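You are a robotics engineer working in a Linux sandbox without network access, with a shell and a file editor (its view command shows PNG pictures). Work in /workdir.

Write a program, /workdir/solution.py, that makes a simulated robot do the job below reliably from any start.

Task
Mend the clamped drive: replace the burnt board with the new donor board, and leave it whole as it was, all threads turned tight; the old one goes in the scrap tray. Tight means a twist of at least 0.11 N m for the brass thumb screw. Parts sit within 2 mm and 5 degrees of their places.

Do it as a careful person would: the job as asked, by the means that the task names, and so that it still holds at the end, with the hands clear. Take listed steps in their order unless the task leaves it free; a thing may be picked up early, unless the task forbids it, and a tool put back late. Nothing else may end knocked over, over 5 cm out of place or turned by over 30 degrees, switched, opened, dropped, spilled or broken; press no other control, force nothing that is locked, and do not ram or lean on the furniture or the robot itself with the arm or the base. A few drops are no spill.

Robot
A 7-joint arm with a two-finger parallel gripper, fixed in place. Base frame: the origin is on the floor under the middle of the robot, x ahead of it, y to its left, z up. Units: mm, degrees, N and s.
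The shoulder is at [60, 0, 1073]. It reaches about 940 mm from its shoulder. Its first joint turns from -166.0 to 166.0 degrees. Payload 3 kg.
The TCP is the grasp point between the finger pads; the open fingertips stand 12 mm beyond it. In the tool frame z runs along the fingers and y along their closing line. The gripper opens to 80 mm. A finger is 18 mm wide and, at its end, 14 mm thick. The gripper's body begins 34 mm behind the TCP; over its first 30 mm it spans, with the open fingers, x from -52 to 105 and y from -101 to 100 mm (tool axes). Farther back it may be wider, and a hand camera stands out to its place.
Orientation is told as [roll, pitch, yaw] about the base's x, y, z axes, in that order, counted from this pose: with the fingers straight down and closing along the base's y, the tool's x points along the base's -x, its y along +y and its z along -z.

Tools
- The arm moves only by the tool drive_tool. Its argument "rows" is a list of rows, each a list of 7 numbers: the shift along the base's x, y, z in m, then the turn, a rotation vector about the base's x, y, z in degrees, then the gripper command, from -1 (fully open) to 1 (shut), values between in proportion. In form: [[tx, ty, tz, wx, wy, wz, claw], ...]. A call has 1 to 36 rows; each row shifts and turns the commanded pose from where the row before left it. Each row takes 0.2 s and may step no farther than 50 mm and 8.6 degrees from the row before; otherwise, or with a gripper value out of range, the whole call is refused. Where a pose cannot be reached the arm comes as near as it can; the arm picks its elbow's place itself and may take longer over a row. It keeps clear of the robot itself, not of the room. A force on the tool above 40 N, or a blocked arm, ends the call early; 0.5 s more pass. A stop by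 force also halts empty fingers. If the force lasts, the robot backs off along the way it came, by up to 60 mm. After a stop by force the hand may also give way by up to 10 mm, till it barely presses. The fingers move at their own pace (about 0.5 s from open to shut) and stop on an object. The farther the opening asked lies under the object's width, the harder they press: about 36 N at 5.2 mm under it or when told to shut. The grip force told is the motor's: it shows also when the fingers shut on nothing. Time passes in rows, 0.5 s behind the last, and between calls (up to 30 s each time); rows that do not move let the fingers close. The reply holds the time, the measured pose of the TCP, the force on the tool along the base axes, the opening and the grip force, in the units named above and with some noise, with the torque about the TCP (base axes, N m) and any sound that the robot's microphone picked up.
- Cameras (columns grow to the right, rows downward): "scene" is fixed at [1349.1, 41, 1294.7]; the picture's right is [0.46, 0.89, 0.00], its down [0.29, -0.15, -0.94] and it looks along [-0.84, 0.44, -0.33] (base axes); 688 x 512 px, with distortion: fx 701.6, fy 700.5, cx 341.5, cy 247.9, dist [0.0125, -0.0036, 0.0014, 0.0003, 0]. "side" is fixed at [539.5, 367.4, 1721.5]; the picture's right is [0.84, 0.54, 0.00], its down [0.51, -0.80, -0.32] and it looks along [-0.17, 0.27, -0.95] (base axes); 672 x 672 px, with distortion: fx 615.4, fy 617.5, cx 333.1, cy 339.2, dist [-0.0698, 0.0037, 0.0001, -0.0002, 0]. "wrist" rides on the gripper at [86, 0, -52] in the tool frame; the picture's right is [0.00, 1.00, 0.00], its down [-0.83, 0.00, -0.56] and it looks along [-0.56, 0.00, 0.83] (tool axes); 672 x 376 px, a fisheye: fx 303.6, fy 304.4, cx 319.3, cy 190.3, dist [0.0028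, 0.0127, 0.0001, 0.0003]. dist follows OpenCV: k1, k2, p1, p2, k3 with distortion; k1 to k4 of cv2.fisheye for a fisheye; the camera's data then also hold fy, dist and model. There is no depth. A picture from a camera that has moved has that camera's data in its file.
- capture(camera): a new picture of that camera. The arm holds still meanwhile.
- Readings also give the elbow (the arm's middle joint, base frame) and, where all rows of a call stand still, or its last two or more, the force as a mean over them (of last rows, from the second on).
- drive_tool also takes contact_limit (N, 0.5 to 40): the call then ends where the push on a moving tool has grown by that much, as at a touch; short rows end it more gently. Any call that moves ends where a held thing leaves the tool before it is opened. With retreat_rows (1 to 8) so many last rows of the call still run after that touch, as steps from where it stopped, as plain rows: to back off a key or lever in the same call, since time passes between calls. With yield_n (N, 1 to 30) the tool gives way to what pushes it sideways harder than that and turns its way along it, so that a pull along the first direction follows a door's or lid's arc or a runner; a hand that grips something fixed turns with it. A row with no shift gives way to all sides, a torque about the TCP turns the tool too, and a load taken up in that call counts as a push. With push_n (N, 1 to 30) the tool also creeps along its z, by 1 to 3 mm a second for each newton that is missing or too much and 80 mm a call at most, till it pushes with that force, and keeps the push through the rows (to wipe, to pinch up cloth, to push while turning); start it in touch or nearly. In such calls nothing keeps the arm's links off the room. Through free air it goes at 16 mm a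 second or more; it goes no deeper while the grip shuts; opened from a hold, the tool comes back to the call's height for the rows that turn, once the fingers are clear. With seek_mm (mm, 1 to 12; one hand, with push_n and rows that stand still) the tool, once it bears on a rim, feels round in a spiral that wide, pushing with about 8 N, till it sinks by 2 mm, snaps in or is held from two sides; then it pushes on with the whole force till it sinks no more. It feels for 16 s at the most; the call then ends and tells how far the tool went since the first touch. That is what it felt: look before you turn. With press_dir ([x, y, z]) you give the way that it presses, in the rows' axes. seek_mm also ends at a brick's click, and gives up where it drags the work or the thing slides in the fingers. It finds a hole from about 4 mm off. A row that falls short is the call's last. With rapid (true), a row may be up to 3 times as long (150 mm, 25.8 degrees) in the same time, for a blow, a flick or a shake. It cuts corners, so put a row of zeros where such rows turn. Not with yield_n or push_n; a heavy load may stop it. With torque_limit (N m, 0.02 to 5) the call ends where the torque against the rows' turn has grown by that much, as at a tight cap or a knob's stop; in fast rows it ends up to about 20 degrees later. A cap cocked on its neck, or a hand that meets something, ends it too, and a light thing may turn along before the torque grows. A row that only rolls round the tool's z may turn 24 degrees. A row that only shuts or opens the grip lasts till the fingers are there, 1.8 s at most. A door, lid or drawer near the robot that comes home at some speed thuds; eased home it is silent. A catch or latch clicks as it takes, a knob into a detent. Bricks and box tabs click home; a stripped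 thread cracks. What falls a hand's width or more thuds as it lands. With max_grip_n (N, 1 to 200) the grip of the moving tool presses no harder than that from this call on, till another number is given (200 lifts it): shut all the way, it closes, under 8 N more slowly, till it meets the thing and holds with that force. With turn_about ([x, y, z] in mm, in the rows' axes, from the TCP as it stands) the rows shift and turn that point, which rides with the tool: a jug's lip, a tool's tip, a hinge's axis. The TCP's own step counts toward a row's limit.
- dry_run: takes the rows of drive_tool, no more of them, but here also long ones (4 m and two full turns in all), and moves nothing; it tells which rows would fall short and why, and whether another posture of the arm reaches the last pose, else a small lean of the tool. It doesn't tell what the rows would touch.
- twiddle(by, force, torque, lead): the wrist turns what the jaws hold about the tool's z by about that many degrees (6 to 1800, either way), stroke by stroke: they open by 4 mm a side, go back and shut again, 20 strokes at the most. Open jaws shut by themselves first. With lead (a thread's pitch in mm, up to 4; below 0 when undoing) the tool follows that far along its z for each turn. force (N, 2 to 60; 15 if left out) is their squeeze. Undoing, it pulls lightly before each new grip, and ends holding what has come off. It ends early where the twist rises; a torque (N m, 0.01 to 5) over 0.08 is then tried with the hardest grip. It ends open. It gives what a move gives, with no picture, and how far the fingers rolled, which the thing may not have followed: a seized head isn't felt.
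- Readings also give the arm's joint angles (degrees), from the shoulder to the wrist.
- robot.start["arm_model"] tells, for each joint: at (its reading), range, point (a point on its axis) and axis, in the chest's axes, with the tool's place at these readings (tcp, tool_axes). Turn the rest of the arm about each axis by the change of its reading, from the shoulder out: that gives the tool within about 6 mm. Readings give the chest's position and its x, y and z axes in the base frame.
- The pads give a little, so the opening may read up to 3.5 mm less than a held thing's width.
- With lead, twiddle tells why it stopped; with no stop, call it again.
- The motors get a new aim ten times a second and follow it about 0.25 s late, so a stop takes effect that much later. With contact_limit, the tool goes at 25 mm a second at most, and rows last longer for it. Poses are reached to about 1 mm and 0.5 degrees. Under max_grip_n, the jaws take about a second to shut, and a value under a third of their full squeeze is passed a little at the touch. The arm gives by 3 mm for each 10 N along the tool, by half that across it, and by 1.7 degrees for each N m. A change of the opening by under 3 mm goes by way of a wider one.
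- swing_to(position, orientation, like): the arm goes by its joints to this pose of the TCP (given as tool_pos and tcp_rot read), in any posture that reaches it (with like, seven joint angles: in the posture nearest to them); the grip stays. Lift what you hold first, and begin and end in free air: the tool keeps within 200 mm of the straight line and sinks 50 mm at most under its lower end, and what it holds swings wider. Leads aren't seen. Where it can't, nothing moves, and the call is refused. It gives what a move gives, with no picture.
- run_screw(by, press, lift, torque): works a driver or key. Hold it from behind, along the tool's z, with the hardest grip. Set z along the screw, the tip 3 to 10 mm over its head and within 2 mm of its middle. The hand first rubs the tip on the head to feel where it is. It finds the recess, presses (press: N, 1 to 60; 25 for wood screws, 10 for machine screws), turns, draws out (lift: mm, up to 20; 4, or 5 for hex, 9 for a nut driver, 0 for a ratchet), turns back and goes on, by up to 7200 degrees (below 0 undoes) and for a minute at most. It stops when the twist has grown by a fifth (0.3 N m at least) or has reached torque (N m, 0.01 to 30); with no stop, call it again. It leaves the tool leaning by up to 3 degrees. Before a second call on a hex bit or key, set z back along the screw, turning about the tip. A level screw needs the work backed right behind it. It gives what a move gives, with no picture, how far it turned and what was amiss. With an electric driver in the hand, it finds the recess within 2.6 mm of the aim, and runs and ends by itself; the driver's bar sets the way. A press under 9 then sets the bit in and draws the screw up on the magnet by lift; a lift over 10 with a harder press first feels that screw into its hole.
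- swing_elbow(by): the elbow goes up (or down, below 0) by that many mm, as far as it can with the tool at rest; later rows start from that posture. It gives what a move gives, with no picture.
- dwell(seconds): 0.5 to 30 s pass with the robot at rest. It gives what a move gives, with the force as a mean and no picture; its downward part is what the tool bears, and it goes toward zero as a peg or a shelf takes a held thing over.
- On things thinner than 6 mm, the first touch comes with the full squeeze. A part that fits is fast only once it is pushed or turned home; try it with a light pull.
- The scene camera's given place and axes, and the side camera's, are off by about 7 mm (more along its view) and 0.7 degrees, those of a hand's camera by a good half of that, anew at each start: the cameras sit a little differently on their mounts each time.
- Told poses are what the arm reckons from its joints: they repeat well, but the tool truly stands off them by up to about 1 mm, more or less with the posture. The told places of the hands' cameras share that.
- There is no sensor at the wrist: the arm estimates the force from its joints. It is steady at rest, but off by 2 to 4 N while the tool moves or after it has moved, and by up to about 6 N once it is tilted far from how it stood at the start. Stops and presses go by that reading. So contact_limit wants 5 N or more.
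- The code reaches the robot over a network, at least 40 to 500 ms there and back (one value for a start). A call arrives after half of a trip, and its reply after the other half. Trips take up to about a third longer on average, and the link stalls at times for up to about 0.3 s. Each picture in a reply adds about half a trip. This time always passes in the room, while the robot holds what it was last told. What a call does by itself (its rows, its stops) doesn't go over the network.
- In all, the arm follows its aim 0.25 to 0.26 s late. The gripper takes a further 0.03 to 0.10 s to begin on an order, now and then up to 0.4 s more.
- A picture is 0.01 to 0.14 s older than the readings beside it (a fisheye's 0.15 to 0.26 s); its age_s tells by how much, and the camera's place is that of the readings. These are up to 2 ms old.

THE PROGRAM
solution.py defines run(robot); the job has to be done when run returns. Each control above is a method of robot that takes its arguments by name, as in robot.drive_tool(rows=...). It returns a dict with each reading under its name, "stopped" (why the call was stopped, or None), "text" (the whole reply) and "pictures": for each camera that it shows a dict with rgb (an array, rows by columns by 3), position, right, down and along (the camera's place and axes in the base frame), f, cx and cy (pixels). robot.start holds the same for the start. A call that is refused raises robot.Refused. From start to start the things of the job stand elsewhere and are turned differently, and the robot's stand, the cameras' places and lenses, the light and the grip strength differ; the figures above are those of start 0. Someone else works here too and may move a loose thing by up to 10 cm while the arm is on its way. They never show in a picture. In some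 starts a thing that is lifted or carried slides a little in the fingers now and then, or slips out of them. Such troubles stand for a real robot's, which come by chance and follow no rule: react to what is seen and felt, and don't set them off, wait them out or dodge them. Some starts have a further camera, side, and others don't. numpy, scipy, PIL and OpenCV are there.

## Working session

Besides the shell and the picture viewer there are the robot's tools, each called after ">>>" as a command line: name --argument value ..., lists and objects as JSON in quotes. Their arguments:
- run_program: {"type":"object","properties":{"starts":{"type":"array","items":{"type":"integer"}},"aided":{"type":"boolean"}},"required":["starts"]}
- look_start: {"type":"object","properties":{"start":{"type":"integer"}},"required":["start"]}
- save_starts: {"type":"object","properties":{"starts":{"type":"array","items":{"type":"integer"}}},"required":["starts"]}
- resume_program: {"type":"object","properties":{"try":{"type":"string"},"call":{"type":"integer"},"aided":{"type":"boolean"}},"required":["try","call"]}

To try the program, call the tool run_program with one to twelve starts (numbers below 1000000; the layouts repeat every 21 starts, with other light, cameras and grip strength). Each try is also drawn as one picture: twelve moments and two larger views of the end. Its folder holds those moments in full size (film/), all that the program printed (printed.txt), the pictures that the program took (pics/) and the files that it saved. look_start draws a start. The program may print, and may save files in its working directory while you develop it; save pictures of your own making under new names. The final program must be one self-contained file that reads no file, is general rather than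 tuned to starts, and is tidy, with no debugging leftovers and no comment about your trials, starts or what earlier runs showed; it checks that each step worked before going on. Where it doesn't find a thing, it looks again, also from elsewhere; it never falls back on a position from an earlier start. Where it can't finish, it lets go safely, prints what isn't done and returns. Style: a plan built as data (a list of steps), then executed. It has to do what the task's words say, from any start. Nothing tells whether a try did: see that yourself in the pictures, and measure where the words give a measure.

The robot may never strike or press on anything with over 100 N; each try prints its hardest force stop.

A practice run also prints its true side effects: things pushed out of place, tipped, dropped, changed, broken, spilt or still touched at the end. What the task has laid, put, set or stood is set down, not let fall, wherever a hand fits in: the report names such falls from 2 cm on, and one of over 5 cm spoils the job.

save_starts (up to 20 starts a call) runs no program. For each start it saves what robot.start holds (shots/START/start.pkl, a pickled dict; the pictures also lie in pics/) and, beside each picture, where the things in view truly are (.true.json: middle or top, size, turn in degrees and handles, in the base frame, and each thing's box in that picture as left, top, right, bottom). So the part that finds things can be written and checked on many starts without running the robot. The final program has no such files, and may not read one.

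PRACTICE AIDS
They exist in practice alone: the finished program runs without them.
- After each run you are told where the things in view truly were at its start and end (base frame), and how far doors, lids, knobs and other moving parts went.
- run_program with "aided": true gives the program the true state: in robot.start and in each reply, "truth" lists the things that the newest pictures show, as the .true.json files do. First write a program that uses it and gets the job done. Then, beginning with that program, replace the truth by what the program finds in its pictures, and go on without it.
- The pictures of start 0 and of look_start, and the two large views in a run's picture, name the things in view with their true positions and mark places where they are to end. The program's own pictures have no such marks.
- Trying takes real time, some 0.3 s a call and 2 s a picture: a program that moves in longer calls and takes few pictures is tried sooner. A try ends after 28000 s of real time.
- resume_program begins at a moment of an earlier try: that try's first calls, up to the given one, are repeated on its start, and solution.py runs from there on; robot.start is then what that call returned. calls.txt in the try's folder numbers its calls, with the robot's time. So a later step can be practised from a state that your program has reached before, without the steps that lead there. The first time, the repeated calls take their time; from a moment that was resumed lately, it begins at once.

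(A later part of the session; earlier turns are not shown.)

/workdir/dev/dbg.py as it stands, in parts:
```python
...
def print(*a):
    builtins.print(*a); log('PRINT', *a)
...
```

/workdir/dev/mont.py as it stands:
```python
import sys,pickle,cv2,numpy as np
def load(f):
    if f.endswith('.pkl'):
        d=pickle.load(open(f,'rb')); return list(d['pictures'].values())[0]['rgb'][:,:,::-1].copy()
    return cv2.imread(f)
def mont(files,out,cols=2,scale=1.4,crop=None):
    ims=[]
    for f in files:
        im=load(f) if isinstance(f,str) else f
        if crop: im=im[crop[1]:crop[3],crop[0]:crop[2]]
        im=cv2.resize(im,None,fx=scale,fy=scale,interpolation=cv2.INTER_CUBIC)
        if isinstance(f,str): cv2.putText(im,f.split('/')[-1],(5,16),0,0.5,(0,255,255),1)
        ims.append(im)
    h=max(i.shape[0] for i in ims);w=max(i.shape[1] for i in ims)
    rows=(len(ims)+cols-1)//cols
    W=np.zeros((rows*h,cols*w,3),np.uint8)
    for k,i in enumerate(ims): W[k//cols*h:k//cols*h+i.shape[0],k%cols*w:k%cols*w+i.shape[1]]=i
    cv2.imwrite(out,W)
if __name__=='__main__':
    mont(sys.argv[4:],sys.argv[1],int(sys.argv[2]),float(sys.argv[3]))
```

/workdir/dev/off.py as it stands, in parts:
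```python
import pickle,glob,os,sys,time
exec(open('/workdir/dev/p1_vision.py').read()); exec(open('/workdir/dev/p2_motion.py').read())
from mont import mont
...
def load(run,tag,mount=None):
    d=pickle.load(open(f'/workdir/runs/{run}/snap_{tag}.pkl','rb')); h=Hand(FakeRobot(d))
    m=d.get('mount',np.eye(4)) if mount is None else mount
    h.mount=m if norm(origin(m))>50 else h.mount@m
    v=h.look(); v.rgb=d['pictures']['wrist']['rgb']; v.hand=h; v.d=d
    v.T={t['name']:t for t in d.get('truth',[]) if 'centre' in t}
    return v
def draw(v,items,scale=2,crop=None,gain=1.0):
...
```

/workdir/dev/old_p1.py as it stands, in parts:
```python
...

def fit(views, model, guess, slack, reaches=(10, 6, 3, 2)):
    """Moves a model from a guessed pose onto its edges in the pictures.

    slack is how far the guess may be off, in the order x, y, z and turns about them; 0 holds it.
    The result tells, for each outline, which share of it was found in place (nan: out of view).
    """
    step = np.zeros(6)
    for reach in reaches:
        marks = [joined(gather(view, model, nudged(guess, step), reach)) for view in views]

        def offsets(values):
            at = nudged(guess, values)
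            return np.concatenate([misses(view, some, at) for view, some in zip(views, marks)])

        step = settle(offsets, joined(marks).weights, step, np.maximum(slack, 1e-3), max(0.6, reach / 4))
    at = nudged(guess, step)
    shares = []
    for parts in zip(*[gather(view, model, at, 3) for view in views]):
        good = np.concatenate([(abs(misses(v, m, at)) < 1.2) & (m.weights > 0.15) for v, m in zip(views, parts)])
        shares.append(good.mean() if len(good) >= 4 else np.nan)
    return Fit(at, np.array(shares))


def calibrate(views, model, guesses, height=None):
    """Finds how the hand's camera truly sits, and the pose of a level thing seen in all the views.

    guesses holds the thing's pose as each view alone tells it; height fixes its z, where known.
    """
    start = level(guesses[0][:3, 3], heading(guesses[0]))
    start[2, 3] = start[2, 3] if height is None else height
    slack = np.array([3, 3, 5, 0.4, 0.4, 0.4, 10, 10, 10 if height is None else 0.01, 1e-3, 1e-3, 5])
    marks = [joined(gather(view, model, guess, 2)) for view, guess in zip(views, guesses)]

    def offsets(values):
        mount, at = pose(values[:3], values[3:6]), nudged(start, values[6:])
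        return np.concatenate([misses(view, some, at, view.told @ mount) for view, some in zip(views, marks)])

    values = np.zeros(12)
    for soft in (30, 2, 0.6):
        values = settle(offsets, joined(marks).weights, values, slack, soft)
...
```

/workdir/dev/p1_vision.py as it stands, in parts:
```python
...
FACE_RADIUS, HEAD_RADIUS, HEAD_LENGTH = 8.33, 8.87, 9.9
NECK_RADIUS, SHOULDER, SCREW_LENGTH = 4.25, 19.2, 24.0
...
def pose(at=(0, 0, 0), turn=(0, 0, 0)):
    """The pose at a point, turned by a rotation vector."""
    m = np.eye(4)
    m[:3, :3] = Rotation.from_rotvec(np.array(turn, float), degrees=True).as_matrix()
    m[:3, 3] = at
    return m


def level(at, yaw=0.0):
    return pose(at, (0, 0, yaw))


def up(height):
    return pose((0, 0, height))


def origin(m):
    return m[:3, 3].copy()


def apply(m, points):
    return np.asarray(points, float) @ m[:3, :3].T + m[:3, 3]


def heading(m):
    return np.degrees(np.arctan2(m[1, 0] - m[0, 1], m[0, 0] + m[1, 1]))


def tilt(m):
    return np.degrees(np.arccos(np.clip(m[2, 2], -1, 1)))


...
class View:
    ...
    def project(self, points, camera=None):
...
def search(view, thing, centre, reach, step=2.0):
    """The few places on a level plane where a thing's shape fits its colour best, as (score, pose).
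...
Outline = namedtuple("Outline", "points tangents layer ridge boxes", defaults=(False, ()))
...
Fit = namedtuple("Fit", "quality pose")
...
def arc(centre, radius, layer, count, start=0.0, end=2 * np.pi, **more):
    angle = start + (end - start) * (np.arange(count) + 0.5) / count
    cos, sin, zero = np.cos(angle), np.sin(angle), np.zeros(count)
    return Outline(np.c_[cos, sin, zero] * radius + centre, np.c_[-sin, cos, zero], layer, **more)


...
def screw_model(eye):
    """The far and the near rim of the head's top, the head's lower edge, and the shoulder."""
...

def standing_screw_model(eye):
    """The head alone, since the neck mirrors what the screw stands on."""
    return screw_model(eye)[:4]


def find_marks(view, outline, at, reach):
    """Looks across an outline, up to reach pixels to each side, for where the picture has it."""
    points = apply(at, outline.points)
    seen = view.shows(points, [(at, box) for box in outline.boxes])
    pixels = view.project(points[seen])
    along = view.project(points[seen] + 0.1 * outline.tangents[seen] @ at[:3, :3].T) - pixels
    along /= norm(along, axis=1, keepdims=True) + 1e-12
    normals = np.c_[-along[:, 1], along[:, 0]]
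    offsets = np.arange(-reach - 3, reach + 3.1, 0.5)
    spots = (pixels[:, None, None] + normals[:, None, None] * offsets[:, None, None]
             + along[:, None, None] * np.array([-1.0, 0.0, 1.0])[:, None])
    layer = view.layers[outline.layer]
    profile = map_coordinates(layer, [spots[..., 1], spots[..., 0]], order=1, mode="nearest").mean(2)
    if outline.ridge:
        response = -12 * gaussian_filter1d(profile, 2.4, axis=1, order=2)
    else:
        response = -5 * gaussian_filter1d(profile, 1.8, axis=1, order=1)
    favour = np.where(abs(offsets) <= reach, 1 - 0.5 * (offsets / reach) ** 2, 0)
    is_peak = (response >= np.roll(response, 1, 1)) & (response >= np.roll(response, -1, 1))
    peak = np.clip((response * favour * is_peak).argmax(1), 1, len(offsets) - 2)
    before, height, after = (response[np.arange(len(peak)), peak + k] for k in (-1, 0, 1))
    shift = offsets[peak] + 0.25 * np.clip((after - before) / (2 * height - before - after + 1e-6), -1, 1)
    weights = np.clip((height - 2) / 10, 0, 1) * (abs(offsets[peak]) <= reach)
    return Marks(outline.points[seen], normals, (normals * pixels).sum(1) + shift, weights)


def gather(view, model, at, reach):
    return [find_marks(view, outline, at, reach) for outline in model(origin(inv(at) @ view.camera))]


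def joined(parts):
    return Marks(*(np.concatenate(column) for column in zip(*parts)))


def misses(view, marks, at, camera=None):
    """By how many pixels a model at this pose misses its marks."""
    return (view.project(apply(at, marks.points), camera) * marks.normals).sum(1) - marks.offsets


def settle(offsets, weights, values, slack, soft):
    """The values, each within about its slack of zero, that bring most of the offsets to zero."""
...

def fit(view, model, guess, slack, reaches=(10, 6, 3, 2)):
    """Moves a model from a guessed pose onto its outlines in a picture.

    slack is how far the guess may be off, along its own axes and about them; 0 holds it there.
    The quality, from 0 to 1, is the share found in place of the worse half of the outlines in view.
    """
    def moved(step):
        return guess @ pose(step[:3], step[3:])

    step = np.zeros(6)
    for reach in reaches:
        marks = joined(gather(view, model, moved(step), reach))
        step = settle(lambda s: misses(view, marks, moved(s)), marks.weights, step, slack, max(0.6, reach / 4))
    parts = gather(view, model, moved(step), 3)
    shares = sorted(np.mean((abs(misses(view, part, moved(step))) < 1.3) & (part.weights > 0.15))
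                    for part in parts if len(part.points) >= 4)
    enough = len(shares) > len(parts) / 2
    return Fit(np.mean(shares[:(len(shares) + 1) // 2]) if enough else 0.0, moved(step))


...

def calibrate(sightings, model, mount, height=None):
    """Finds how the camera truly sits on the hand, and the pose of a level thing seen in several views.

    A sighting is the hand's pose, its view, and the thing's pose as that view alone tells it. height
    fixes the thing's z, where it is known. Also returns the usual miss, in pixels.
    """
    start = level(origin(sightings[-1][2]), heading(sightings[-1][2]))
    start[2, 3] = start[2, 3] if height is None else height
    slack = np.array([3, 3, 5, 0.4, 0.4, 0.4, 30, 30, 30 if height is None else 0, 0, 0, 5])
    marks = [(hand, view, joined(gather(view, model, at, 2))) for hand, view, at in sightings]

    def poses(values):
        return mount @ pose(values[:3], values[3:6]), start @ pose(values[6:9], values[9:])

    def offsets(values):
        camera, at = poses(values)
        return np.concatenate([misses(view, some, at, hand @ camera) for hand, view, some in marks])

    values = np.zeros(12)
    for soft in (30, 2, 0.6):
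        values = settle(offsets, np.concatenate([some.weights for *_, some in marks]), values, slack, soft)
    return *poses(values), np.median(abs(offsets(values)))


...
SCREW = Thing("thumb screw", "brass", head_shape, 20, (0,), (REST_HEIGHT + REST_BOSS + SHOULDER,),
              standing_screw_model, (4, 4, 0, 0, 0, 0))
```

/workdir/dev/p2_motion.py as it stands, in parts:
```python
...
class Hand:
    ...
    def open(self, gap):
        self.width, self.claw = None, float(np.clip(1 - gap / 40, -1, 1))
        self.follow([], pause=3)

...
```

View /workdir/start0/pics/000_wrist.png

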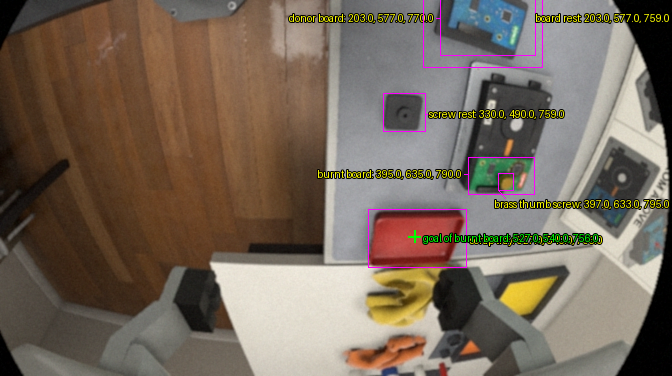

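```bash
cd /workdir; cat runs/015_start0/log.txt | cut -c1-220; ls runs/015_start0
```

```text
===== find the drive
  1 drive move<travel<find_drive t3 [345.4, 556.0, 1025.7] [-0.1, -0.2, 58.0] g 80.0 F [0.1, 0.2, 0.5] Mz -0.09  
  2 LOOK look<find_drive
      SEES drive True q0.91 [394.11 635.63 785.79] y-0.6 t0.5  0.2s
===== measure the drive's place
  3 drive move<travel<travel<measure_drive t5 [392.8, 540.5, 1026.0] [0.0, 0.3, 89.5] g 80.0 F [-0.8, -0.5, 0.3] Mz -0.13  
  4 LOOK look<measure_drive
      SEES drive True q0.91 [394.01 633.88 787.27] y-0.8 t0.7  0.0s
  5 drive move<travel<travel<measure_drive t9 [393.2, 634.6, 865.7] [0.1, 0.0, 24.3] g 80.0 F [0.5, -1.1, -1.2] Mz 0.05  
  6 LOOK look<measure_drive
      SEES drive True q1.00 [393.53 637.27 785.86] y-0.6 t0.5  0.0s
  7 drive move<travel<travel<measure_drive t13 [394.7, 635.4, 866.4] [0.1, 0.0, 154.6] g 80.0 F [0.7, 0.2, 1.6] Mz 0.04  
  8 LOOK look<measure_drive
      SEES drive True q1.00 [394.61 633.81 785.77] y-0.8 t0.2  0.0s
  9 drive move<travel<travel<measure_drive t17 [394.6, 632.8, 875.1] [0.2, -0.2, 89.1] g 80.0 F [2.0, -0.8, -0.4] Mz 0.11  
 10 LOOK look<measure_drive
      SEES drive True q1.00 [394.75 635.15 785.48] y-0.5 t0.2  0.0s
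 11 drive move<travel<measure_drive t18 [395.3, 634.6, 832.0] [-0.3, 0.2, 89.7] g 80.0 F [1.7, -0.2, -0.5] Mz -0.1  
 12 LOOK look<measure_drive
      SEES drive True q1.00 [395.01 635.02 787.68] y-0.2 t0.2  0.0s
 13 drive open<measure_drive t21 [395.4, 634.6, 832.2] [-0.3, 0.1, 89.7] g 62.0 F [0.9, -1.1, -0.7] Mz -0.13  
 14 drive move<measure_drive t22 [394.7, 634.7, 813.0] [0.2, 0.0, 89.7] g 62.0 F [1.0, -0.6, 0.3] Mz -0.14  
 15 drive move<feel<measure_drive t25 [394.3, 634.5, 793.9] [0.2, 0.0, 89.7] g 62.0 F [0.6, -0.4, 1.3] Mz 0.13 stopped in row 13: the force on the tool changed by as much as was ask 
 16 drive move<feel<measure_drive t26 [394.3, 634.4, 794.0] [0.2, 0.0, 89.8] g 62.0 F [0.3, 0.4, -0.4] Mz 0.02 stopped in row 3: the force on the tool changed by as much as was aske 
 17 drive move<measure_drive t28 [394.3, 634.2, 833.6] [0.1, 0.0, 89.8] g 62.0 F [0.0, 0.6, -0.9] Mz 0.02  
      SEES screw rest True q1.00 [329.96 490.28 758.8 ] y-0.4 t0.0 true [330.0, 490.0, 759.0] y0 t0 0.1s
      SEES scrap tray True q1.00 [525.5  539.88 763.84] y-0.1 t0.0 true [527.0, 540.0, 763.0] y0 t0 0.2s
      SEES donor board True q1.00 [204.9  576.11 774.03] y-8.4 t1.0 true [203.0, 577.0, 770.0] y-8 t0 0.2s
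      MOUNT [-85.01  -3.32  54.57] [145.73  -0.21  90.47] seat [394.82 634.77 787.4 ] y-0.1 t0.0
===== undo the thumb screw and stand it in its rest
 18 drive open<ready<screw_height<park_screw t30 [394.2, 634.3, 833.6] [0.1, 0.0, 89.8] g 34.1 F [0.2, 1.0, -1.2] Mz 0.02  
 19 drive move<travel<screw_height<park_screw t31 [397.2, 632.7, 829.5] [0.1, 0.0, 89.8] g 34.1 F [-0.4, -0.4, -0.6] Mz -0.13  
 20 LOOK look<screw_height<park_screw
      MARK_DRIVE [-0.17 -0.18 -0.  ]
      SCREW_HEIGHT -0.05316185998901801 true [397.0, 633.0, 795.0] y0 t0
 21 drive move<twiddle<undo_screw<park_screw t34 [396.7, 632.8, 808.3] [-0.2, 0.2, 90.1] g 34.1 F [0.0, 0.8, 1.1] Mz 0.06  
 22 twidd twiddle<twiddle<undo_screw<park_screw t83 [397.2, 632.0, 810.4] [0.0, 0.3, -90.2] g 27.7 F [0.0, -0.4, -0.8] Mz -0.1  -720.0
 23 drive move<twiddle<undo_screw<park_screw t84 [396.0, 632.4, 810.4] [0.0, 0.3, -90.2] g 27.7 F [0.3, -0.2, -0.5] Mz -0.11  
 24 twidd twiddle<twiddle<undo_screw<park_screw t143 [397.1, 632.8, 812.8] [0.2, 0.3, -90.2] g 26.8 F [0.6, -1.1, -1.5] Mz -0.08  -720.0
 25 drive move<twiddle<undo_screw<park_screw t144 [397.1, 632.8, 811.6] [0.0, -0.1, -90.2] g 26.8 F [0.2, -0.2, -1.4] Mz -0.03  
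 26 twidd twiddle<twiddle<undo_screw<park_screw t161 [396.8, 631.6, 816.9] [0.1, 0.0, -80.0] g 16.8 F [0.5, -0.5, 0.2] Mz -0.08 it has come off its thread and is still held -190.0
 27 drive grip<undo_screw<park_screw t163 [396.8, 631.6, 816.8] [0.1, 0.0, -80.0] g 16.8 F [0.7, -1.0, 0.4] Mz -0.09  
 28 drive move<travel<travel<bring<park_screw t164 [396.9, 631.5, 822.1] [0.1, 0.0, -80.0] g 16.6 F [0.8, -0.9, 0.2] Mz -0.15  
 29 drive move<travel<travel<bring<park_screw t170 [330.1, 490.4, 823.0] [0.2, -0.1, 90.3] g 16.8 F [-0.2, 0.7, -0.5] Mz -0.09  
 30 drive move<travel<travel<bring<park_screw t171 [329.7, 489.7, 810.6] [-0.3, 0.2, 89.8] g 16.8 F [1.9, 1.2, -0.6] Mz -0.11  
 31 LOOK look<bring<park_screw
      HOLD thumb screw True [-2.32  0.55 -3.88] [ 0.01 -2.56 -0.24] at [329.28 487.87 794.74] y89.8 t2.4 true [330.0, 487.0, 796.0] y-3 t3
      SEES screw rest True q1.00 [329.75 489.85 758.8 ] y0.2 t0.0 true [330.0, 490.0, 759.0] y0 t0 0.0s
 32 drive move<travel<bring<park_screw t172 [330.1, 492.4, 812.4] [0.3, 2.4, 89.8] g 16.6 F [1.1, 0.2, -0.4] Mz -0.17  
 33 LOOK look<bring<park_screw
      HOLD thumb screw True [-2.6   0.57 -3.7 ] [ 0.01 -2.59 -0.29] at [329.5  489.69 796.82] y89.8 t0.2 true [330.0, 489.0, 798.0] y-3 t1
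      SEES screw rest True q1.00 [329.66 489.73 758.8 ] y-0.0 t0.0 true [330.0, 490.0, 759.0] y0 t0 0.0s
 34 drive move<travel<bring<park_screw t174 [330.2, 492.4, 797.4] [0.3, 2.4, 89.8] g 16.8 F [1.0, -0.7, -0.4] Mz -0.2  
 35 LOOK look<bring<park_screw
      HOLD thumb screw True [-3.12  0.57 -3.33] [ 0.   -2.19 -0.19] at [329.57 489.11 782.21] y89.8 t0.2 true [330.0, 489.0, 783.0] y-3 t1
      SEES screw rest True q1.00 [329.66 489.52 758.8 ] y-0.2 t0.0 true [330.0, 490.0, 759.0] y0 t0 0.0s
 36 drive move<bring<park_screw t176 [330.6, 493.4, 796.8] [0.3, 2.4, 89.8] g 16.6 F [0.8, -0.9, -0.7] Mz -0.19  
 37 drive move<feel<bring<park_screw t178 [330.6, 492.5, 787.9] [0.3, 2.4, 89.8] g 16.6 F [-0.2, 1.7, -0.4] Mz -0.1 stopped in row 7: the force on the tool changed by as much as was aske 
 38 drive move<feel<bring<park_screw t179 [330.6, 492.6, 788.0] [0.1, 2.0, 90.3] g 16.6 F [-0.6, 0.1, -0.5] Mz -0.07 stopped in row 3: the force on the tool changed by as much as was aske 
      BRING -0.22 true [331.0, 490.0, 773.0] y-2 t1
 39 drive open<release<park_screw t181 [330.6, 492.6, 788.0] [0.1, 2.0, 90.3] g 33.7 F [-0.2, 0.5, -1.5] Mz -0.04  
 40 drive move<release<park_screw t182 [330.9, 493.1, 812.4] [0.1, 2.0, 90.3] g 33.7 F [-0.8, -0.6, -1.9] Mz -0.2  
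 41 drive move<ready<screw_is_parked t184 [330.9, 493.5, 832.5] [0.1, 1.9, 90.3] g 33.7 F [0.6, -0.7, -0.2] Mz -0.16  
 42 drive move<travel<screw_is_parked t185 [329.8, 489.6, 827.4] [0.1, 0.2, 90.0] g 33.7 F [0.8, -1.6, -0.8] Mz 0.01  
 43 LOOK look<screw_is_parked
      SEES thumb screw True q0.84 [330.09 489.71 772.79] y90.3 t0.2 true [331.0, 490.0, 773.0] y-2 t0 0.0s
===== lay the burnt board in the scrap tray
 44 drive open<ready<take_board<scrap_board t187 [329.8, 489.7, 827.4] [0.1, 0.2, 90.0] g 61.8 F [0.8, -1.2, -0.5] Mz -0.03  
 45 drive move<travel<travel<approach<take_board<scrap_board t188 [329.8, 489.7, 831.2] [0.1, 0.2, 90.0] g 61.8 F [-0.3, -1.4, -0.5] Mz -0.05  
 46 drive move<travel<travel<approach<take_board<scrap_board t190 [394.1, 632.9, 877.8] [-0.1, -0.1, 90.0] g 61.8 F [-0.9, -0.4, -0.8] Mz 0.07  
 47 LOOK look<approach<take_board<scrap_board
      SEES burnt board True q1.00 [394.72 634.79 790.97] y0.0 t0.5 true [395.0, 635.0, 790.0] y0 t0 0.0s
 48 drive move<travel<approach<take_board<scrap_board t192 [395.1, 634.5, 838.3] [-0.1, -0.2, 90.0] g 61.8 F [-0.9, 1.6, -1.1] Mz -0.23  
 49 LOOK look<approach<take_board<scrap_board
      SEES burnt board True q1.00 [394.81 634.96 790.66] y-0.0 t0.2 true [395.0, 635.0, 790.0] y0 t0 0.0s
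 50 drive move<take_board<scrap_board t193 [394.4, 635.5, 808.9] [-0.1, -0.2, 90.0] g 61.8 F [-1.0, 0.6, -0.4] Mz -0.09  
 51 drive move<feel<take_board<scrap_board t196 [395.4, 634.8, 796.0] [-0.3, 0.2, 89.9] g 61.8 F [-0.2, -0.7, 0.0] Mz -0.18  
 52 drive grip<take<take_board<scrap_board t198 [395.2, 634.8, 795.7] [-0.2, 0.2, 89.9] g 49.1 F [-0.1, -0.5, 0.6] Mz -0.15  
 53 drive move<take<take_board<scrap_board t200 [395.3, 635.2, 803.6] [-0.2, 0.2, 89.9] g 49.1 F [-0.4, -0.5, 0.6] Mz -0.1  
 54 drive move<travel<travel<bring<scrap_board t201 [394.9, 634.3, 808.0] [-0.2, 0.2, 89.9] g 49.1 F [0.4, -0.4, -1.0] Mz -0.05  
 55 drive move<travel<travel<bring<scrap_board t203 [526.4, 539.4, 808.3] [-0.2, 0.3, 89.5] g 49.1 F [1.9, 0.2, -0.4] Mz -0.08  
 56 drive move<travel<travel<bring<scrap_board t204 [525.3, 540.6, 804.1] [0.4, 0.1, 90.1] g 49.1 F [0.9, 0.6, -2.3] Mz -0.25  
 57 LOOK look<bring<scrap_board
      HOLD burnt board True [-0.15  0.69 -8.28] [-90.06   0.45   0.33] at [524.59 540.42 798.72] y0.0 t0.9 true [525.0, 540.0, 799.0] y0 t1
      SEES scrap tray True q0.98 [526.76 539.33 763.4 ] y-0.2 t0.0 true [527.0, 540.0, 763.0] y0 t0 0.0s
 58 drive move<bring<scrap_board t206 [527.4, 539.3, 804.0] [-0.6, 0.5, 90.0] g 49.1 F [0.4, 0.3, -1.3] Mz -0.2  
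 59 drive move<feel<bring<scrap_board t211 [528.4, 539.7, 768.3] [-0.2, 0.4, 89.7] g 49.1 F [0.7, 0.8, -0.1] Mz -0.05 stopped in row 21: the force on the tool changed by as much as was ask 
 60 drive move<feel<bring<scrap_board t213 [528.0, 539.3, 768.4] [-0.5, 0.2, 89.6] g 49.1 F [0.5, -0.9, 0.6] Mz 0.04 stopped in row 4: the force on the tool changed by as much as was aske 
      BRING 2.12 true [528.0, 539.0, 763.0] y0 t0
 61 drive open<release<scrap_board t214 [528.0, 539.4, 768.5] [-0.5, 0.2, 89.6] g 55.2 F [0.0, -0.1, -0.5] Mz -0.06  
 62 drive move<release<scrap_board t216 [527.6, 539.1, 793.3] [-0.5, 0.2, 89.6] g 55.2 F [0.6, 0.5, -0.3] Mz 0.07  
 63 drive move<ready<board_is_scrapped t218 [527.1, 539.1, 831.2] [-0.5, 0.2, 89.6] g 55.2 F [0.6, -0.4, -0.1] Mz -0.07  
 64 drive move<travel<board_is_scrapped t219 [527.6, 537.5, 850.2] [0.0, 0.1, 90.1] g 55.2 F [0.7, 1.3, -1.2] Mz 0.07  
 65 LOOK look<board_is_scrapped
      SEES burnt board True q1.00 [526.94 539.77 759.97] y-0.3 t0.4 true [527.0, 540.0, 760.0] y0 t0 0.0s
      SEES scrap tray True q1.00 [526.59 539.44 763.38] y-0.1 t0.0 true [527.0, 540.0, 763.0] y0 t0 0.0s
===== seat the donor board on the drive
 66 drive open<ready<take_board<seat_donor t221 [527.6, 537.4, 850.1] [0.0, 0.1, 90.1] g 62.1 F [1.1, 1.0, -0.6] Mz 0.1  
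 67 drive move<travel<travel<approach<take_board<seat_donor t224 [204.3, 574.7, 861.8] [-0.3, -0.2, 81.7] g 62.1 F [0.6, -0.9, 0.1] Mz -0.12  
 68 LOOK look<approach<take_board<seat_donor
      SEES donor board True q0.94 [202.3  576.91 771.22] y-8.4 t0.7 true [203.0, 577.0, 770.0] y-8 t0 0.0s
 69 drive move<travel<approach<take_board<seat_donor t226 [202.4, 576.7, 818.0] [0.4, 0.2, 81.6] g 62.1 F [1.3, 1.1, -0.1] Mz -0.02  
 70 LOOK look<approach<take_board<seat_donor
      SEES donor board True q1.00 [202.45 577.11 770.61] y-8.4 t0.2 true [203.0, 577.0, 770.0] y-8 t0 0.0s
 71 drive move<take_board<seat_donor t227 [202.6, 576.9, 790.2] [-0.5, 0.0, 81.5] g 62.1 F [0.4, -0.7, -0.6] Mz -0.05  
 72 drive move<feel<take_board<seat_donor t230 [202.9, 577.3, 774.2] [0.0, -0.1, 81.5] g 62.1 F [1.2, -1.0, -1.1] Mz 0.04  
 73 drive grip<take<take_board<seat_donor t232 [202.9, 577.2, 774.0] [-0.1, -0.1, 81.5] g 49.3 F [1.8, -0.7, -1.1] Mz 0.05  
 74 drive move<take<take_board<seat_donor t234 [202.5, 577.6, 781.9] [0.0, -0.1, 81.5] g 49.3 F [0.6, -1.1, -0.3] Mz -0.09  
 75 drive move<travel<travel<bring<seat_donor t235 [202.5, 576.8, 808.3] [0.0, -0.1, 81.5] g 49.3 F [0.5, -0.9, 0.1] Mz -0.01  
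 76 drive move<travel<travel<bring<seat_donor t238 [395.5, 634.9, 808.0] [0.0, 0.1, 89.9] g 49.3 F [-0.4, 1.0, 1.0] Mz -0.13  
 77 LOOK look<bring<seat_donor
      HOLD donor board True [-0.34  0.71 -6.83] [-90.08   0.43   0.09] at [394.81 634.55 804.07] y-0.2 t0.4 true [395.0, 635.0, 804.0] y0 t0
      MARK_DRIVE [-0.09 -0.38 -0.  ]
 78 drive move<travel<bring<seat_donor t239 [395.3, 634.9, 801.5] [-0.6, -0.2, 89.9] g 49.3 F [0.8, 1.3, -0.7] Mz -0.14  
 79 LOOK look<bring<seat_donor
      HOLD donor board True [-0.41  0.7  -6.74] [-90.01   0.55   0.09] at [394.67 634.5  797.65] y-0.1 t0.3 true [395.0, 635.0, 798.0] y0 t1
      MARK_DRIVE [ 0.05 -0.33 -0.  ]
 80 drive move<bring<seat_donor t241 [395.4, 635.3, 800.2] [-0.4, 0.2, 89.9] g 49.3 F [0.3, 0.0, -0.4] Mz -0.17  
 81 drive move<feel<bring<seat_donor t243 [395.7, 634.8, 794.4] [-0.1, 0.1, 90.0] g 49.3 F [0.2, -0.7, 0.7] Mz 0.05 stopped in row 7: the force on the tool changed by as much as was aske 
 82 drive move<feel<bring<seat_donor t244 [395.8, 634.7, 794.3] [-0.1, 0.1, 90.1] g 49.3 F [0.1, 0.0, 0.2] Mz -0.01 stopped in row 3: the force on the tool changed by as much as was aske 
      BRING 0.16 true [395.0, 635.0, 790.0] y0 t0
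 83 drive open<release<seat_donor t246 [395.5, 635.0, 794.7] [-0.5, 0.3, 90.1] g 60.5 F [-0.3, 0.3, 1.6] Mz -0.05  
 84 drive move<release<seat_donor t248 [394.9, 634.6, 818.7] [-0.5, 0.3, 90.1] g 60.3 F [0.9, 0.9, 0.5] Mz -0.04  
 85 drive move<ready<donor_is_seated t249 [394.7, 634.8, 831.7] [-0.5, 0.3, 90.1] g 60.3 F [1.5, 1.0, -0.2] Mz -0.01  
 86 drive move<travel<donor_is_seated t250 [395.3, 635.1, 843.4] [0.2, -0.1, 89.8] g 60.3 F [1.6, 1.4, 0.0] Mz 0.01  
 87 LOOK look<donor_is_seated
      MARK_DRIVE [-0.04  0.15 -0.  ]
      SEES donor board True q0.97 [394.78 634.75 790.81] y0.2 t0.4 true [395.0, 635.0, 790.0] y0 t0 0.0s
===== turn the thumb screw in
 88 drive open<ready<screw_height<refit_screw t253 [395.2, 635.1, 843.2] [0.2, -0.1, 89.8] g 33.7 F [2.0, 1.2, 0.0] Mz 0.0  
 89 drive move<travel<screw_height<refit_screw t254 [396.6, 633.1, 827.8] [0.2, -0.1, 89.8] g 33.7 F [-0.2, -0.8, -1.1] Mz -0.04  
 90 LOOK look<screw_height<refit_screw
      MARK_DRIVE [-0.11 -0.1  -0.  ]
      SCREW_HEIGHT None true [331.0, 490.0, 773.0] y-2 t0
 91 drive open<ready<take_screw<refit_screw t256 [396.7, 633.0, 827.8] [0.2, -0.1, 89.8] g 33.7 F [0.0, -0.8, -1.4] Mz -0.02  
 92 drive move<travel<travel<approach<take_screw<refit_screw t257 [396.9, 632.8, 832.4] [0.2, 0.0, 89.8] g 33.7 F [0.9, 0.8, -1.5] Mz 0.0  
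 93 drive move<travel<travel<approach<take_screw<refit_screw t259 [329.5, 489.5, 834.6] [-0.5, 0.0, 90.3] g 33.7 F [0.4, -0.2, 0.6] Mz 0.05  
 94 LOOK look<approach<take_screw<refit_screw
      SEES thumb screw True q0.88 [329.86 489.96 772.79] y90.3 t0.2 true [331.0, 490.0, 773.0] y-2 t0 0.0s
 95 drive move<travel<approach<take_screw<refit_screw t260 [329.9, 490.5, 806.6] [0.0, -0.1, 89.6] g 33.7 F [0.2, 1.0, 0.7] Mz -0.12  
 96 LOOK look<approach<take_screw<refit_screw
      SEES thumb screw True q0.88 [330.01 489.73 772.79] y90.3 t0.2 true [331.0, 490.0, 773.0] y-2 t0 0.0s
 97 drive move<take_screw<refit_screw t262 [330.0, 489.4, 796.6] [0.0, -0.1, 90.1] g 33.7 F [-0.2, 0.0, 0.4] Mz -0.21  
 98 drive move<take_screw<refit_screw t264 [330.7, 490.1, 787.3] [0.0, -0.1, 90.1] g 33.7 F [1.5, 0.9, 0.8] Mz -0.11  
 99 drive grip<take<take_screw<refit_screw t266 [330.8, 490.2, 787.4] [0.3, 0.3, 90.1] g 16.6 F [1.5, 0.5, 0.6] Mz -0.16  
100 drive move<take<take_screw<refit_screw t268 [330.3, 490.2, 795.2] [0.3, 0.3, 90.1] g 16.6 F [0.7, 0.8, -0.2] Mz -0.1  
101 drive move<travel<travel<bring<start_screw<refit_screw t269 [330.3, 489.6, 822.7] [0.2, 0.3, 90.1] g 16.6 F [0.2, 1.3, -1.1] Mz -0.16  
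102 drive move<travel<travel<bring<start_screw<refit_screw t271 [397.5, 633.1, 823.7] [0.2, 0.3, 90.1] g 16.6 F [0.9, -1.3, -0.6] Mz -0.02  
103 LOOK look<bring<start_screw<refit_screw
      HOLD thumb screw True [ 0.04  0.58 -3.36] [-0.16 -0.34 -0.3 ] at [396.93 633.13 808.34] y89.9 t0.1 true [397.0, 632.0, 809.0] y-2 t0
      MARK_DRIVE [ 0.06 -0.16 -0.  ]
104 drive move<travel<bring<start_screw<refit_screw t272 [397.5, 633.1, 818.6] [0.3, 0.3, 90.1] g 16.6 F [1.1, -0.9, -1.7] Mz -0.04  
105 LOOK look<bring<start_screw<refit_screw
      HOLD thumb screw True [ 0.14  0.56 -3.42] [-0.16 -0.47 -0.3 ] at [396.93 633.25 803.18] y89.9 t0.2 true [397.0, 632.0, 804.0] y-2 t0
      MARK_DRIVE [ 0.17 -0.27 -0.  ]
106 drive move<bring<start_screw<refit_screw t274 [398.0, 631.5, 818.1] [0.3, 0.3, 90.1] g 16.6 F [0.1, -1.4, -0.9] Mz -0.11  
107 drive move<feel<bring<start_screw<refit_screw t276 [397.0, 633.3, 812.0] [0.2, 0.3, 90.1] g 16.6 F [-0.1, -0.1, 0.0] Mz -0.19 stopped in row 6: the force on the tool changed by as much as was aske 
108 drive move<feel<bring<start_screw<refit_screw t278 [397.0, 633.3, 812.0] [0.2, 0.3, 90.1] g 16.6 F [-0.3, -0.6, 0.1] Mz -0.19 stopped in row 3: the force on the tool changed by as much as was aske 
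      BRING -0.82 true [397.0, 633.0, 797.0] y-2 t0
109 drive start_screw<refit_screw t283 [398.0, 632.5, 811.8] [0.4, 0.1, -30.0] g 16.6 F [2.4, -3.1, 1.7] Mz 0.09  
110 drive move<start_screw<refit_screw t284 [398.0, 632.5, 811.8] [0.4, 0.1, -30.1] g 16.6 F [3.0, -1.6, -0.7] Mz 0.12 stopped in row 5: the force on the tool changed by as much as was aske 
111 drive open<start_screw<refit_screw t286 [396.1, 633.4, 811.7] [0.4, 0.1, -30.1] g 29.6 F [1.0, -1.4, 0.0] Mz 0.08  
112 drive move<twiddle<refit_screw t287 [396.5, 632.1, 811.9] [-0.1, 0.1, -30.1] g 29.6 F [0.6, -1.1, -0.2] Mz 0.01  
113 twidd twiddle<twiddle<refit_screw t334 [397.4, 632.7, 810.1] [0.5, 0.8, -30.7] g 27.9 F [1.9, 0.7, 0.5] Mz -0.13  720.0
114 drive move<twiddle<refit_screw t336 [397.2, 632.8, 810.1] [0.0, 0.3, -30.7] g 27.9 F [1.4, 0.1, 0.3] Mz -0.17  
115 twidd twiddle<twiddle<refit_screw t389 [397.1, 633.2, 808.2] [0.3, 0.6, 98.8] g 27.9 F [0.5, -0.3, 1.2] Mz -0.06 the twist at the wrist rose to the torque asked for 645.0
116 drive move<ready<screw_height<screw_is_home t391 [397.5, 633.4, 832.0] [0.3, 0.6, 98.8] g 27.9 F [-0.3, 1.1, -0.4] Mz -0.19  
117 drive open<ready<screw_height<screw_is_home t392 [397.3, 633.5, 832.0] [0.3, 0.6, 98.8] g 34.1 F [-0.1, 0.7, 0.3] Mz -0.15  
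118 drive move<travel<screw_height<screw_is_home t394 [396.9, 631.9, 828.1] [-0.1, -0.1, 90.1] g 34.1 F [-1.1, 1.1, -0.3] Mz -0.17  
119 LOOK look<screw_height<screw_is_home
      MARK_DRIVE [-0.  -0.2 -0. ]
      SCREW_HEIGHT -0.17345774477473697 true [397.0, 633.0, 795.0] y-25 t0
===== tighten the thumb screw
120 drive move t396 [397.0, 633.0, 823.9] [-0.1, 0.3, 139.9] g 34.1 F [0.9, -0.6, 0.8] Mz -0.01  
121 drive move t398 [396.6, 632.6, 808.3] [0.1, -0.2, 139.8] g 34.1 F [-0.5, 0.0, -0.9] Mz -0.06  
122 drive grip t400 [397.1, 632.9, 808.6] [0.0, -0.2, 139.8] g 16.8 F [1.1, 1.9, 0.5] Mz -0.02  
GRIPF 36.0
TWIST gripped -0.044 sd 0.067 [0.04, -0.09, -0.02]
123 drive move t436 [397.0, 632.9, 808.5] [0.0, -0.2, 138.7] g 16.8 F [1.8, 1.1, 0.4] Mz -0.04 stopped in row 3: the torque grew by the amount asked; the commanded p 
PRINT Trying to tighten the thumb screw: the arm stopped in row 3: the torque grew by the amount asked; the commanded pose is now the measured one.
124 drive move t438 [397.0, 633.1, 810.2] [0.3, -0.2, 139.7] g 16.8 F [8.4, 11.0, -22.7] Mz -0.02  
125 drive move t439 [397.0, 633.1, 810.4] [0.0, 0.2, 140.1] g 16.6 F [7.7, 10.9, -21.4] Mz 0.01  
126 drive grip t441 [397.0, 633.1, 810.5] [0.0, 0.2, 140.2] g 16.6 F [7.3, 11.3, -22.3] Mz 0.0  
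GRIPF 35.9
TWIST gripped -0.024 sd 0.071 [-0.12, -0.04, -0.1]
127 drive move t483 [397.3, 632.6, 815.4] [-0.1, 0.2, 110.2] g 16.5 F [4.1, 7.0, -13.8] Mz -0.04  
LIMIT False None
128 drive move t486 [397.8, 632.0, 815.6] [-0.4, 0.5, 101.6] g 16.2 F [0.9, 0.1, 0.1] Mz -0.05 stopped in row 10: the torque grew by the amount asked; the commanded  
PRINT Trying to tighten the thumb screw: the arm stopped in row 10: the torque grew by the amount asked; the commanded pose is now the measured one.
129 drive move t488 [398.1, 632.2, 815.7] [0.2, 0.1, 140.1] g 16.5 F [7.0, 5.2, -15.7] Mz 0.07  
130 drive move t490 [398.1, 632.2, 815.7] [0.2, 0.1, 140.1] g 16.5 F [5.4, -1.0, -2.9] Mz 0.05  
131 drive grip t492 [398.1, 632.2, 815.7] [0.1, 0.1, 140.1] g 16.5 F [5.4, -0.8, -3.0] Mz 0.03  
GRIPF 36.4
TWIST gripped 0.038 sd 0.014 [0.03, -0.01, 0.01]
132 drive move t533 [398.0, 632.1, 815.8] [-0.1, 0.0, 117.0] g 16.1 F [0.1, -1.0, -1.1] Mz 0.05 stopped in row 25: the torque grew by the amount asked; the commanded  
PRINT Trying to tighten the thumb screw: the arm stopped in row 25: the torque grew by the amount asked; the commanded pose is now the measured one.
133 drive move<feel<withdraw t534 [398.0, 632.1, 815.8] [-0.1, 0.0, 116.9] g 16.1 F [0.3, -0.8, -0.7] Mz 0.04 stopped in row 3: the force on the tool changed by as much as was aske 
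134 drive move<feel<withdraw t536 [398.0, 632.1, 815.8] [-0.2, 0.0, 116.9] g 16.1 F [0.2, -0.8, -0.2] Mz 0.0 stopped in row 3: the force on the tool changed by as much as was aske 
135 drive open<withdraw t538 [398.0, 632.1, 815.8] [-0.2, 0.0, 116.9] g 22.1 F [0.2, -0.5, -0.6] Mz 0.02  
136 drive move<ready<withdraw t539 [397.5, 631.9, 831.5] [-0.1, 0.0, 116.9] g 22.1 F [1.0, -0.4, -0.6] Mz -0.04  
137 drive move<travel<travel<withdraw t541 [395.1, 540.5, 1027.7] [-0.2, -0.1, 90.1] g 22.1 F [1.0, 1.2, -1.1] Mz -0.11  
PRINT Not done: tighten the thumb screw.
calls.txt
film
film.png
log.txt
pics
printed.txt
snap_002.pkl
snap_004.pkl
snap_006.pkl
snap_008.pkl
snap_010.pkl
snap_012.pkl
snap_020.pkl
snap_031.pkl
snap_033.pkl
snap_035.pkl
snap_043.pkl
snap_047.pkl
snap_049.pkl
snap_057.pkl
snap_065.pkl
snap_068.pkl
snap_070.pkl
snap_077.pkl
snap_079.pkl
snap_087.pkl
snap_090.pkl
snap_094.pkl
snap_096.pkl
snap_103.pkl
snap_105.pkl
snap_119.pkl
solution.py
```

```bash
cd /workdir/dev; cat > t19.py <<'E'
exec(open('/workdir/dev/off.py').read())
ims=[]
for run,tag in [('015_start15','020'),('015_start14','041'),('015_start14','043'),('020_start14','001'),('020_start14','002'),('020_start14','010')]:
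    v=load(run,tag); t=v.T.get('brass thumb screw'); print(run,tag,origin(v.hand.pose),heading(v.hand.pose),t and (t['centre'],t['tilt'],t['yaw']))
    c=v.project(np.array(t['centre'],float)).astype(int)
    im=np.clip(v.layers['rgb'][:,:,::-1]*1.2,0,255).astype(np.uint8)
    im=cv2.copyMakeBorder(im,60,60,60,60,0)[c[1]:c[1]+120,c[0]:c[0]+120]
    ims.append(cv2.resize(im,None,fx=3,fy=3,interpolation=cv2.INTER_CUBIC))
mont(ims,'/workdir/pics/m.png',3,1)
E
python t19.py; cat ../shots/0/pics/*wrist*.true.json | head -c 3000; ls ../runs/020_start14
```

```text
015_start15 020 [447.3 583.  829.7] 90.3 ([447.0, 583.0, 795.0], 0, 0.0)
015_start14 041 [347.2 650.6 947.5] 90.30000000000003 ([337.0, 578.0, 764.0], 180, 35.0)
015_start14 043 [337.9 577.1 835.4] 89.79947639630653 ([337.0, 578.0, 764.0], 180, 35.0)
020_start14 001 [337.8 578.6 829.5] 90.10034906655928 ([337.0, 578.0, 764.0], 180, 35.0)
020_start14 002 [337.7 599.9 779.7] 90.20017453314671 ([337.0, 578.0, 764.0], 180, 35.0)
020_start14 010 [336.4 564.8 816.6] 89.898952763902 ([336.0, 552.0, 759.0], 64, -19.0)
{"time_s": 0.0, "things": [{"name": "donor board", "centre": [203.0, 577.0, 770.0], "size": [50.0, 92.0, 9.0], "yaw": -8.0, "tilt": 0, "foot_top_z": [766.0, 775.0], "box": [440, -20, 535, 55]}, {"name": "brass thumb screw", "centre": [397.0, 633.0, 795.0], "size": [18.0, 18.0, 24.0], "yaw": 0.0, "tilt": 0, "foot_top_z": [783.0, 807.0], "box": [498, 173, 513, 190]}, {"name": "burnt board", "centre": [395.0, 635.0, 790.0], "size": [50.0, 92.0, 9.0], "yaw": 0.0, "tilt": 0, "foot_top_z": [786.0, 795.0], "box": [468, 157, 534, 194]}, {"name": "scrap tray", "top": [527.0, 540.0, 756.0], "size": [92.0, 132.0], "yaw": 0.0}, {"name": "screw rest", "centre": [330.0, 490.0, 759.0], "size": [44.0, 44.0, 14.0], "yaw": 0.0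, "tilt": 0, "foot_top_z": [752.0, 766.0], "box": [383, 93, 425, 131]}, {"name": "board rest", "centre": [203.0, 577.0, 759.0], "size": [76.0, 112.0, 14.0], "yaw": -8.0, "tilt": 0, "foot_top_z": [752.0, 766.0], "box": [423, -33, 542, 67]}, {"name": "scrap tray", "centre": [527.0, 540.0, 763.0], "size": [100.0, 140.0, 22.0], "yaw": 0.0, "tilt": 0, "foot_top_z": [752.0, 774.0], "box": [368, 209, 466, 267]}]}calls.txt
film
film.png
log.txt
pics
printed.txt
snap_001.pkl
snap_002.pkl
snap_003.pkl
snap_004.pkl
snap_005.pkl
snap_006.pkl
snap_007.pkl
snap_008.pkl
snap_009.pkl
snap_010.pkl
snap_011.pkl
snap_012.pkl
solution.py
```

View /workdir/pics/m.png

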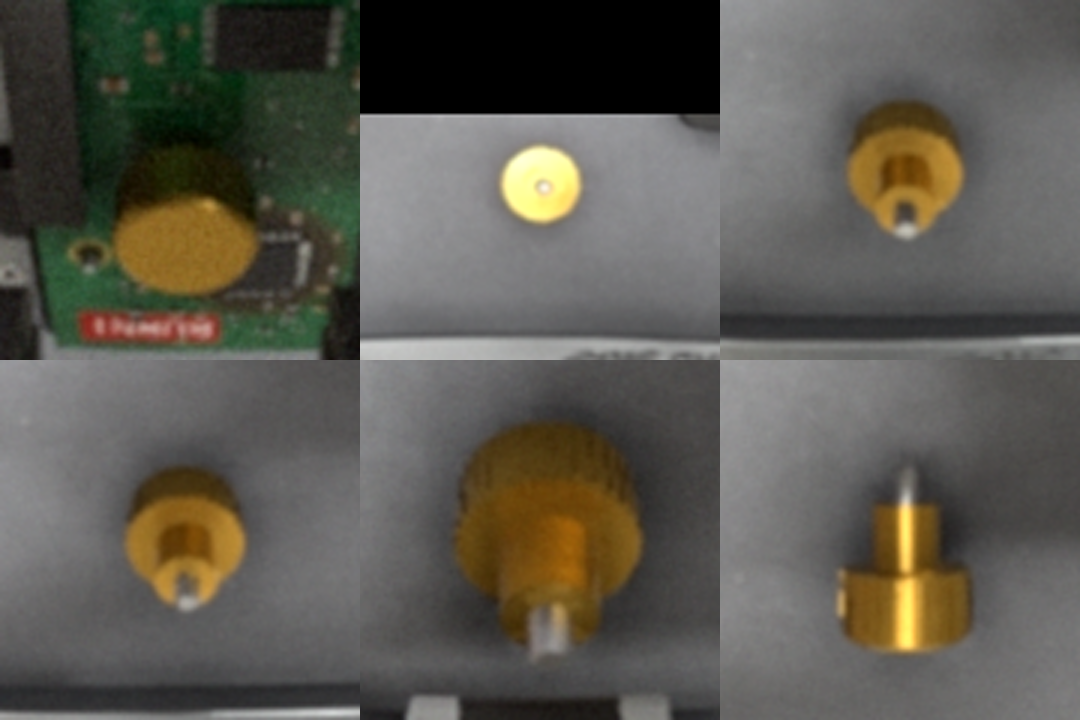

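```bash
cd /workdir/dev; cp p1_vision.py bak1_p1.py; cp p2_motion.py bak1_p2.py; python - <<'E'
s=open('p1_vision.py').read()
old=s[s.index('def standing_screw_model'):s.index('def find_marks')]
new='''def standing_screw_model(eye):
    """The head's top alone, since the sides mirror what the screw stands on."""
    return screw_model(eye)[:2]


def stray_screw_model(eye):
    """Those edges of the head and the neck that stand against the background, however the screw lies."""
    cylinders = ((HEAD_RADIUS, -0.4, -HEAD_LENGTH), (NECK_RADIUS, -HEAD_LENGTH, -SHOULDER))
    near, outlines = np.arctan2(eye[1], eye[0]), []
    for radius, top, bottom in cylinders:
        edges = [arc((0, 0, z), radius, "brass", 32)[:2] for z in (top, bottom)]
        for angle in near + np.arccos(min(1, radius / norm(eye[:2]))) * np.array([-1, 1]):
            line = [(radius * np.cos(angle), radius * np.sin(angle), z) for z in np.linspace(top, bottom, 8)[1:-1]]
            edges.append((np.array(line), np.tile([0.0, 0.0, 1.0], (len(line), 1))))
        for points, tangents in edges:
            rays = (points - eye) / norm(points - eye, axis=1, keepdims=True)
            x, y, z = (points + np.arange(-22, 22, 0.5)[:, None, None] * rays).T
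            free = ~np.any([(np.hypot(x, y) < r - 0.1) & (low < z) & (z < high) for r, high, low in cylinders], (0, 2))
            sense = -np.sign((np.cross(points - [0, 0, (top + bottom) / 2], tangents) * rays).sum(1, keepdims=True))
            if free.sum() >= 4:
                outlines.append(Outline(points[free], (tangents * sense)[free], "brass"))
    return outlines


'''
s=s.replace(old,new)
old=s[s.index('def fit('):s.index('def calibrate')]
new='''def fit(views, model, guess, slack, reaches=(10, 6, 3, 2)):
    """Moves a model from a guessed pose onto its outlines in some pictures.

    slack is how far the guess may be off, along its own axes and about them; 0 holds it there.
    The quality, from 0 to 1, is the share found in place of the worse half of the outlines in view.
    """
    def moved(step):
        return guess @ pose(step[:3], step[3:])

    step = np.zeros(6)
    for reach in reaches:
        marks = [joined(gather(view, model, moved(step), reach)) for view in views]
        step = settle(lambda s: np.concatenate([misses(view, some, moved(s)) for view, some in zip(views, marks)]),
                      joined(marks).weights, step, slack, max(0.6, reach / 4))
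    parts = [(view, part) for view in views for part in gather(view, model, moved(step), 3)]
    shares = sorted(np.mean((abs(misses(view, part, moved(step))) < 1.3) & (part.weights > 0.15))
                    for view, part in parts if len(part.points) >= 4)
    enough = len(shares) > len(parts) / 2
    return Fit(np.mean(shares[:(len(shares) + 1) // 2]) if enough else 0.0, moved(step))


def best_fit(views, model, guesses, slack):
    """The best of the fits from several guesses; one that leaves no doubt ends the trying."""
    best = Fit(0.0, None)
    for guess in guesses:
        best = max(best, fit(views, model, guess, slack), key=lambda found: found.quality)
        if best.quality > 0.8:
            break
    return best


def crossing(lines):
    """The point nearest to some lines, each given by two points."""
    ways = [(b - a) / norm(b - a) for a, b in lines]
    across = [np.eye(3) - np.outer(way, way) for way in ways]
    return np.linalg.solve(sum(across), sum(m @ a for m, (a, _) in zip(across, lines)))


'''
s=s.replace(old,new)
open('p1_vision.py','w').write(s)
E
cat > t20.py <<'E'
exec(open('/workdir/dev/off.py').read())
mount=pickle.load(open('/workdir/runs/015_start14/snap_041.pkl','rb'))['mount']
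ims=[]
def guesses(c):
    return [level(c,h)@pose(turn=(0,t,0))@up(6) for t,h in [(180,0),(0,0)]+[(64,h) for h in range(0,360,30)]]
for group in [[('015_start14','043'),('020_start14','002')],[('020_start14','010'),('020_start14','009'),('020_start14','008')],[('020_start14','010')],[('015_start14','043')],[('015_start0','094'),('015_start0','096')],[('015_start15','020')]]:
    vs=[load(r,t,mount if r.startswith('020') else None) for r,t in group]
    t=vs[0].T['brass thumb screw']; c=np.array(t['centre'],float)
    hits=[search(v,SCREW,c,30,step=1.0) for v in vs]
    print(group,t['centre'],t['tilt'],[(round(float(h[0][0]),2),origin(h[0][1])) for h in hits if h])
    c=origin(hits[0][0][1])
    t0=time.time()
    fs=[fit(vs,stray_screw_model,g,(3,3,3,15,15,0)) for g in guesses(c)]
    print(np.array([f.quality for f in fs]),'%.1fs'%(time.time()-t0))
    f=max(fs,key=lambda f:f.quality); print('  ',apply(f.pose,(0,0,-12)),tilt(f.pose),np.degrees(np.arctan2(f.pose[1,2],f.pose[0,2])))
    ims.append(draw(vs[0],[(stray_screw_model,f.pose)],4,(90,90)))
mont(ims,'/workdir/pics/m.png',3,1)
E
python t20.py
```

```text
[('015_start14', '043'), ('020_start14', '002')] [337.0, 578.0, 764.0] 180 [(0.96, array([337., 574., 764.])), (0.89, array([337., 573., 764.]))]
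[0.68 0.7  0.03 0.08 0.12 0.16 0.22 0.08 0.11 0.14 0.34 0.45 0.41 0.21] 0.5s
   [336.82 577.8  751.8 ] 8.860688618458598 -89.68773975523563
[('020_start14', '010'), ('020_start14', '009'), ('020_start14', '008')] [336.0, 552.0, 759.0] 64 [(0.87, array([336., 561., 759.])), (0.47, array([337., 552., 759.])), (0.56, array([337., 558., 759.]))]
[0.32 0.37 0.17 0.12 0.11 0.4  0.07 0.06 0.3  0.2  0.21 0.31 0.24 0.23] 0.8s
   [336.46 552.92 758.7 ] 61.12216880084429 88.94153761263097
[('020_start14', '010')] [336.0, 552.0, 759.0] 64 [(0.87, array([336., 561., 759.]))]
[0.32 0.12 0.21 0.38 0.26 0.66 0.3  0.45 0.49 0.52 0.36 0.27 0.37 0.39] 0.3s
   [336.28 552.2  759.65] 60.25474335329672 89.18726738460877
[('015_start14', '043')] [337.0, 578.0, 764.0] 180 [(0.96, array([337., 574., 764.]))]
[0.92 0.83 0.23 0.23 0.18 0.48 0.22 0.47 0.25 0.23 0.72 0.69 0.77 0.23] 0.3s
   [336.71 576.49 766.82] 178.11595381334382 99.95427064434482
[('015_start0', '094'), ('015_start0', '096')] [331.0, 490.0, 773.0] 0 [(0.85, array([330., 497., 773.])), (0.72, array([330., 501., 773.]))]
[0.61 0.9  0.06 0.12 0.19 0.33 0.2  0.21 0.07 0.05 0.32 0.47 0.54 0.16] 0.6s
   [329.86 491.87 771.94] 13.214064608653922 -88.61034637118888
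[('015_start15', '020')] [447.0, 583.0, 795.0] 0 [(0.71, array([447., 595., 795.]))]
[0.4  0.21 0.31 0.21 0.18 0.25 0.23 0.29 0.24 0.19 0.38 0.13 0.19 0.4 ] 0.3s
   [443.32 599.55 789.91] 63.637959286827545 -50.49750353479825
```

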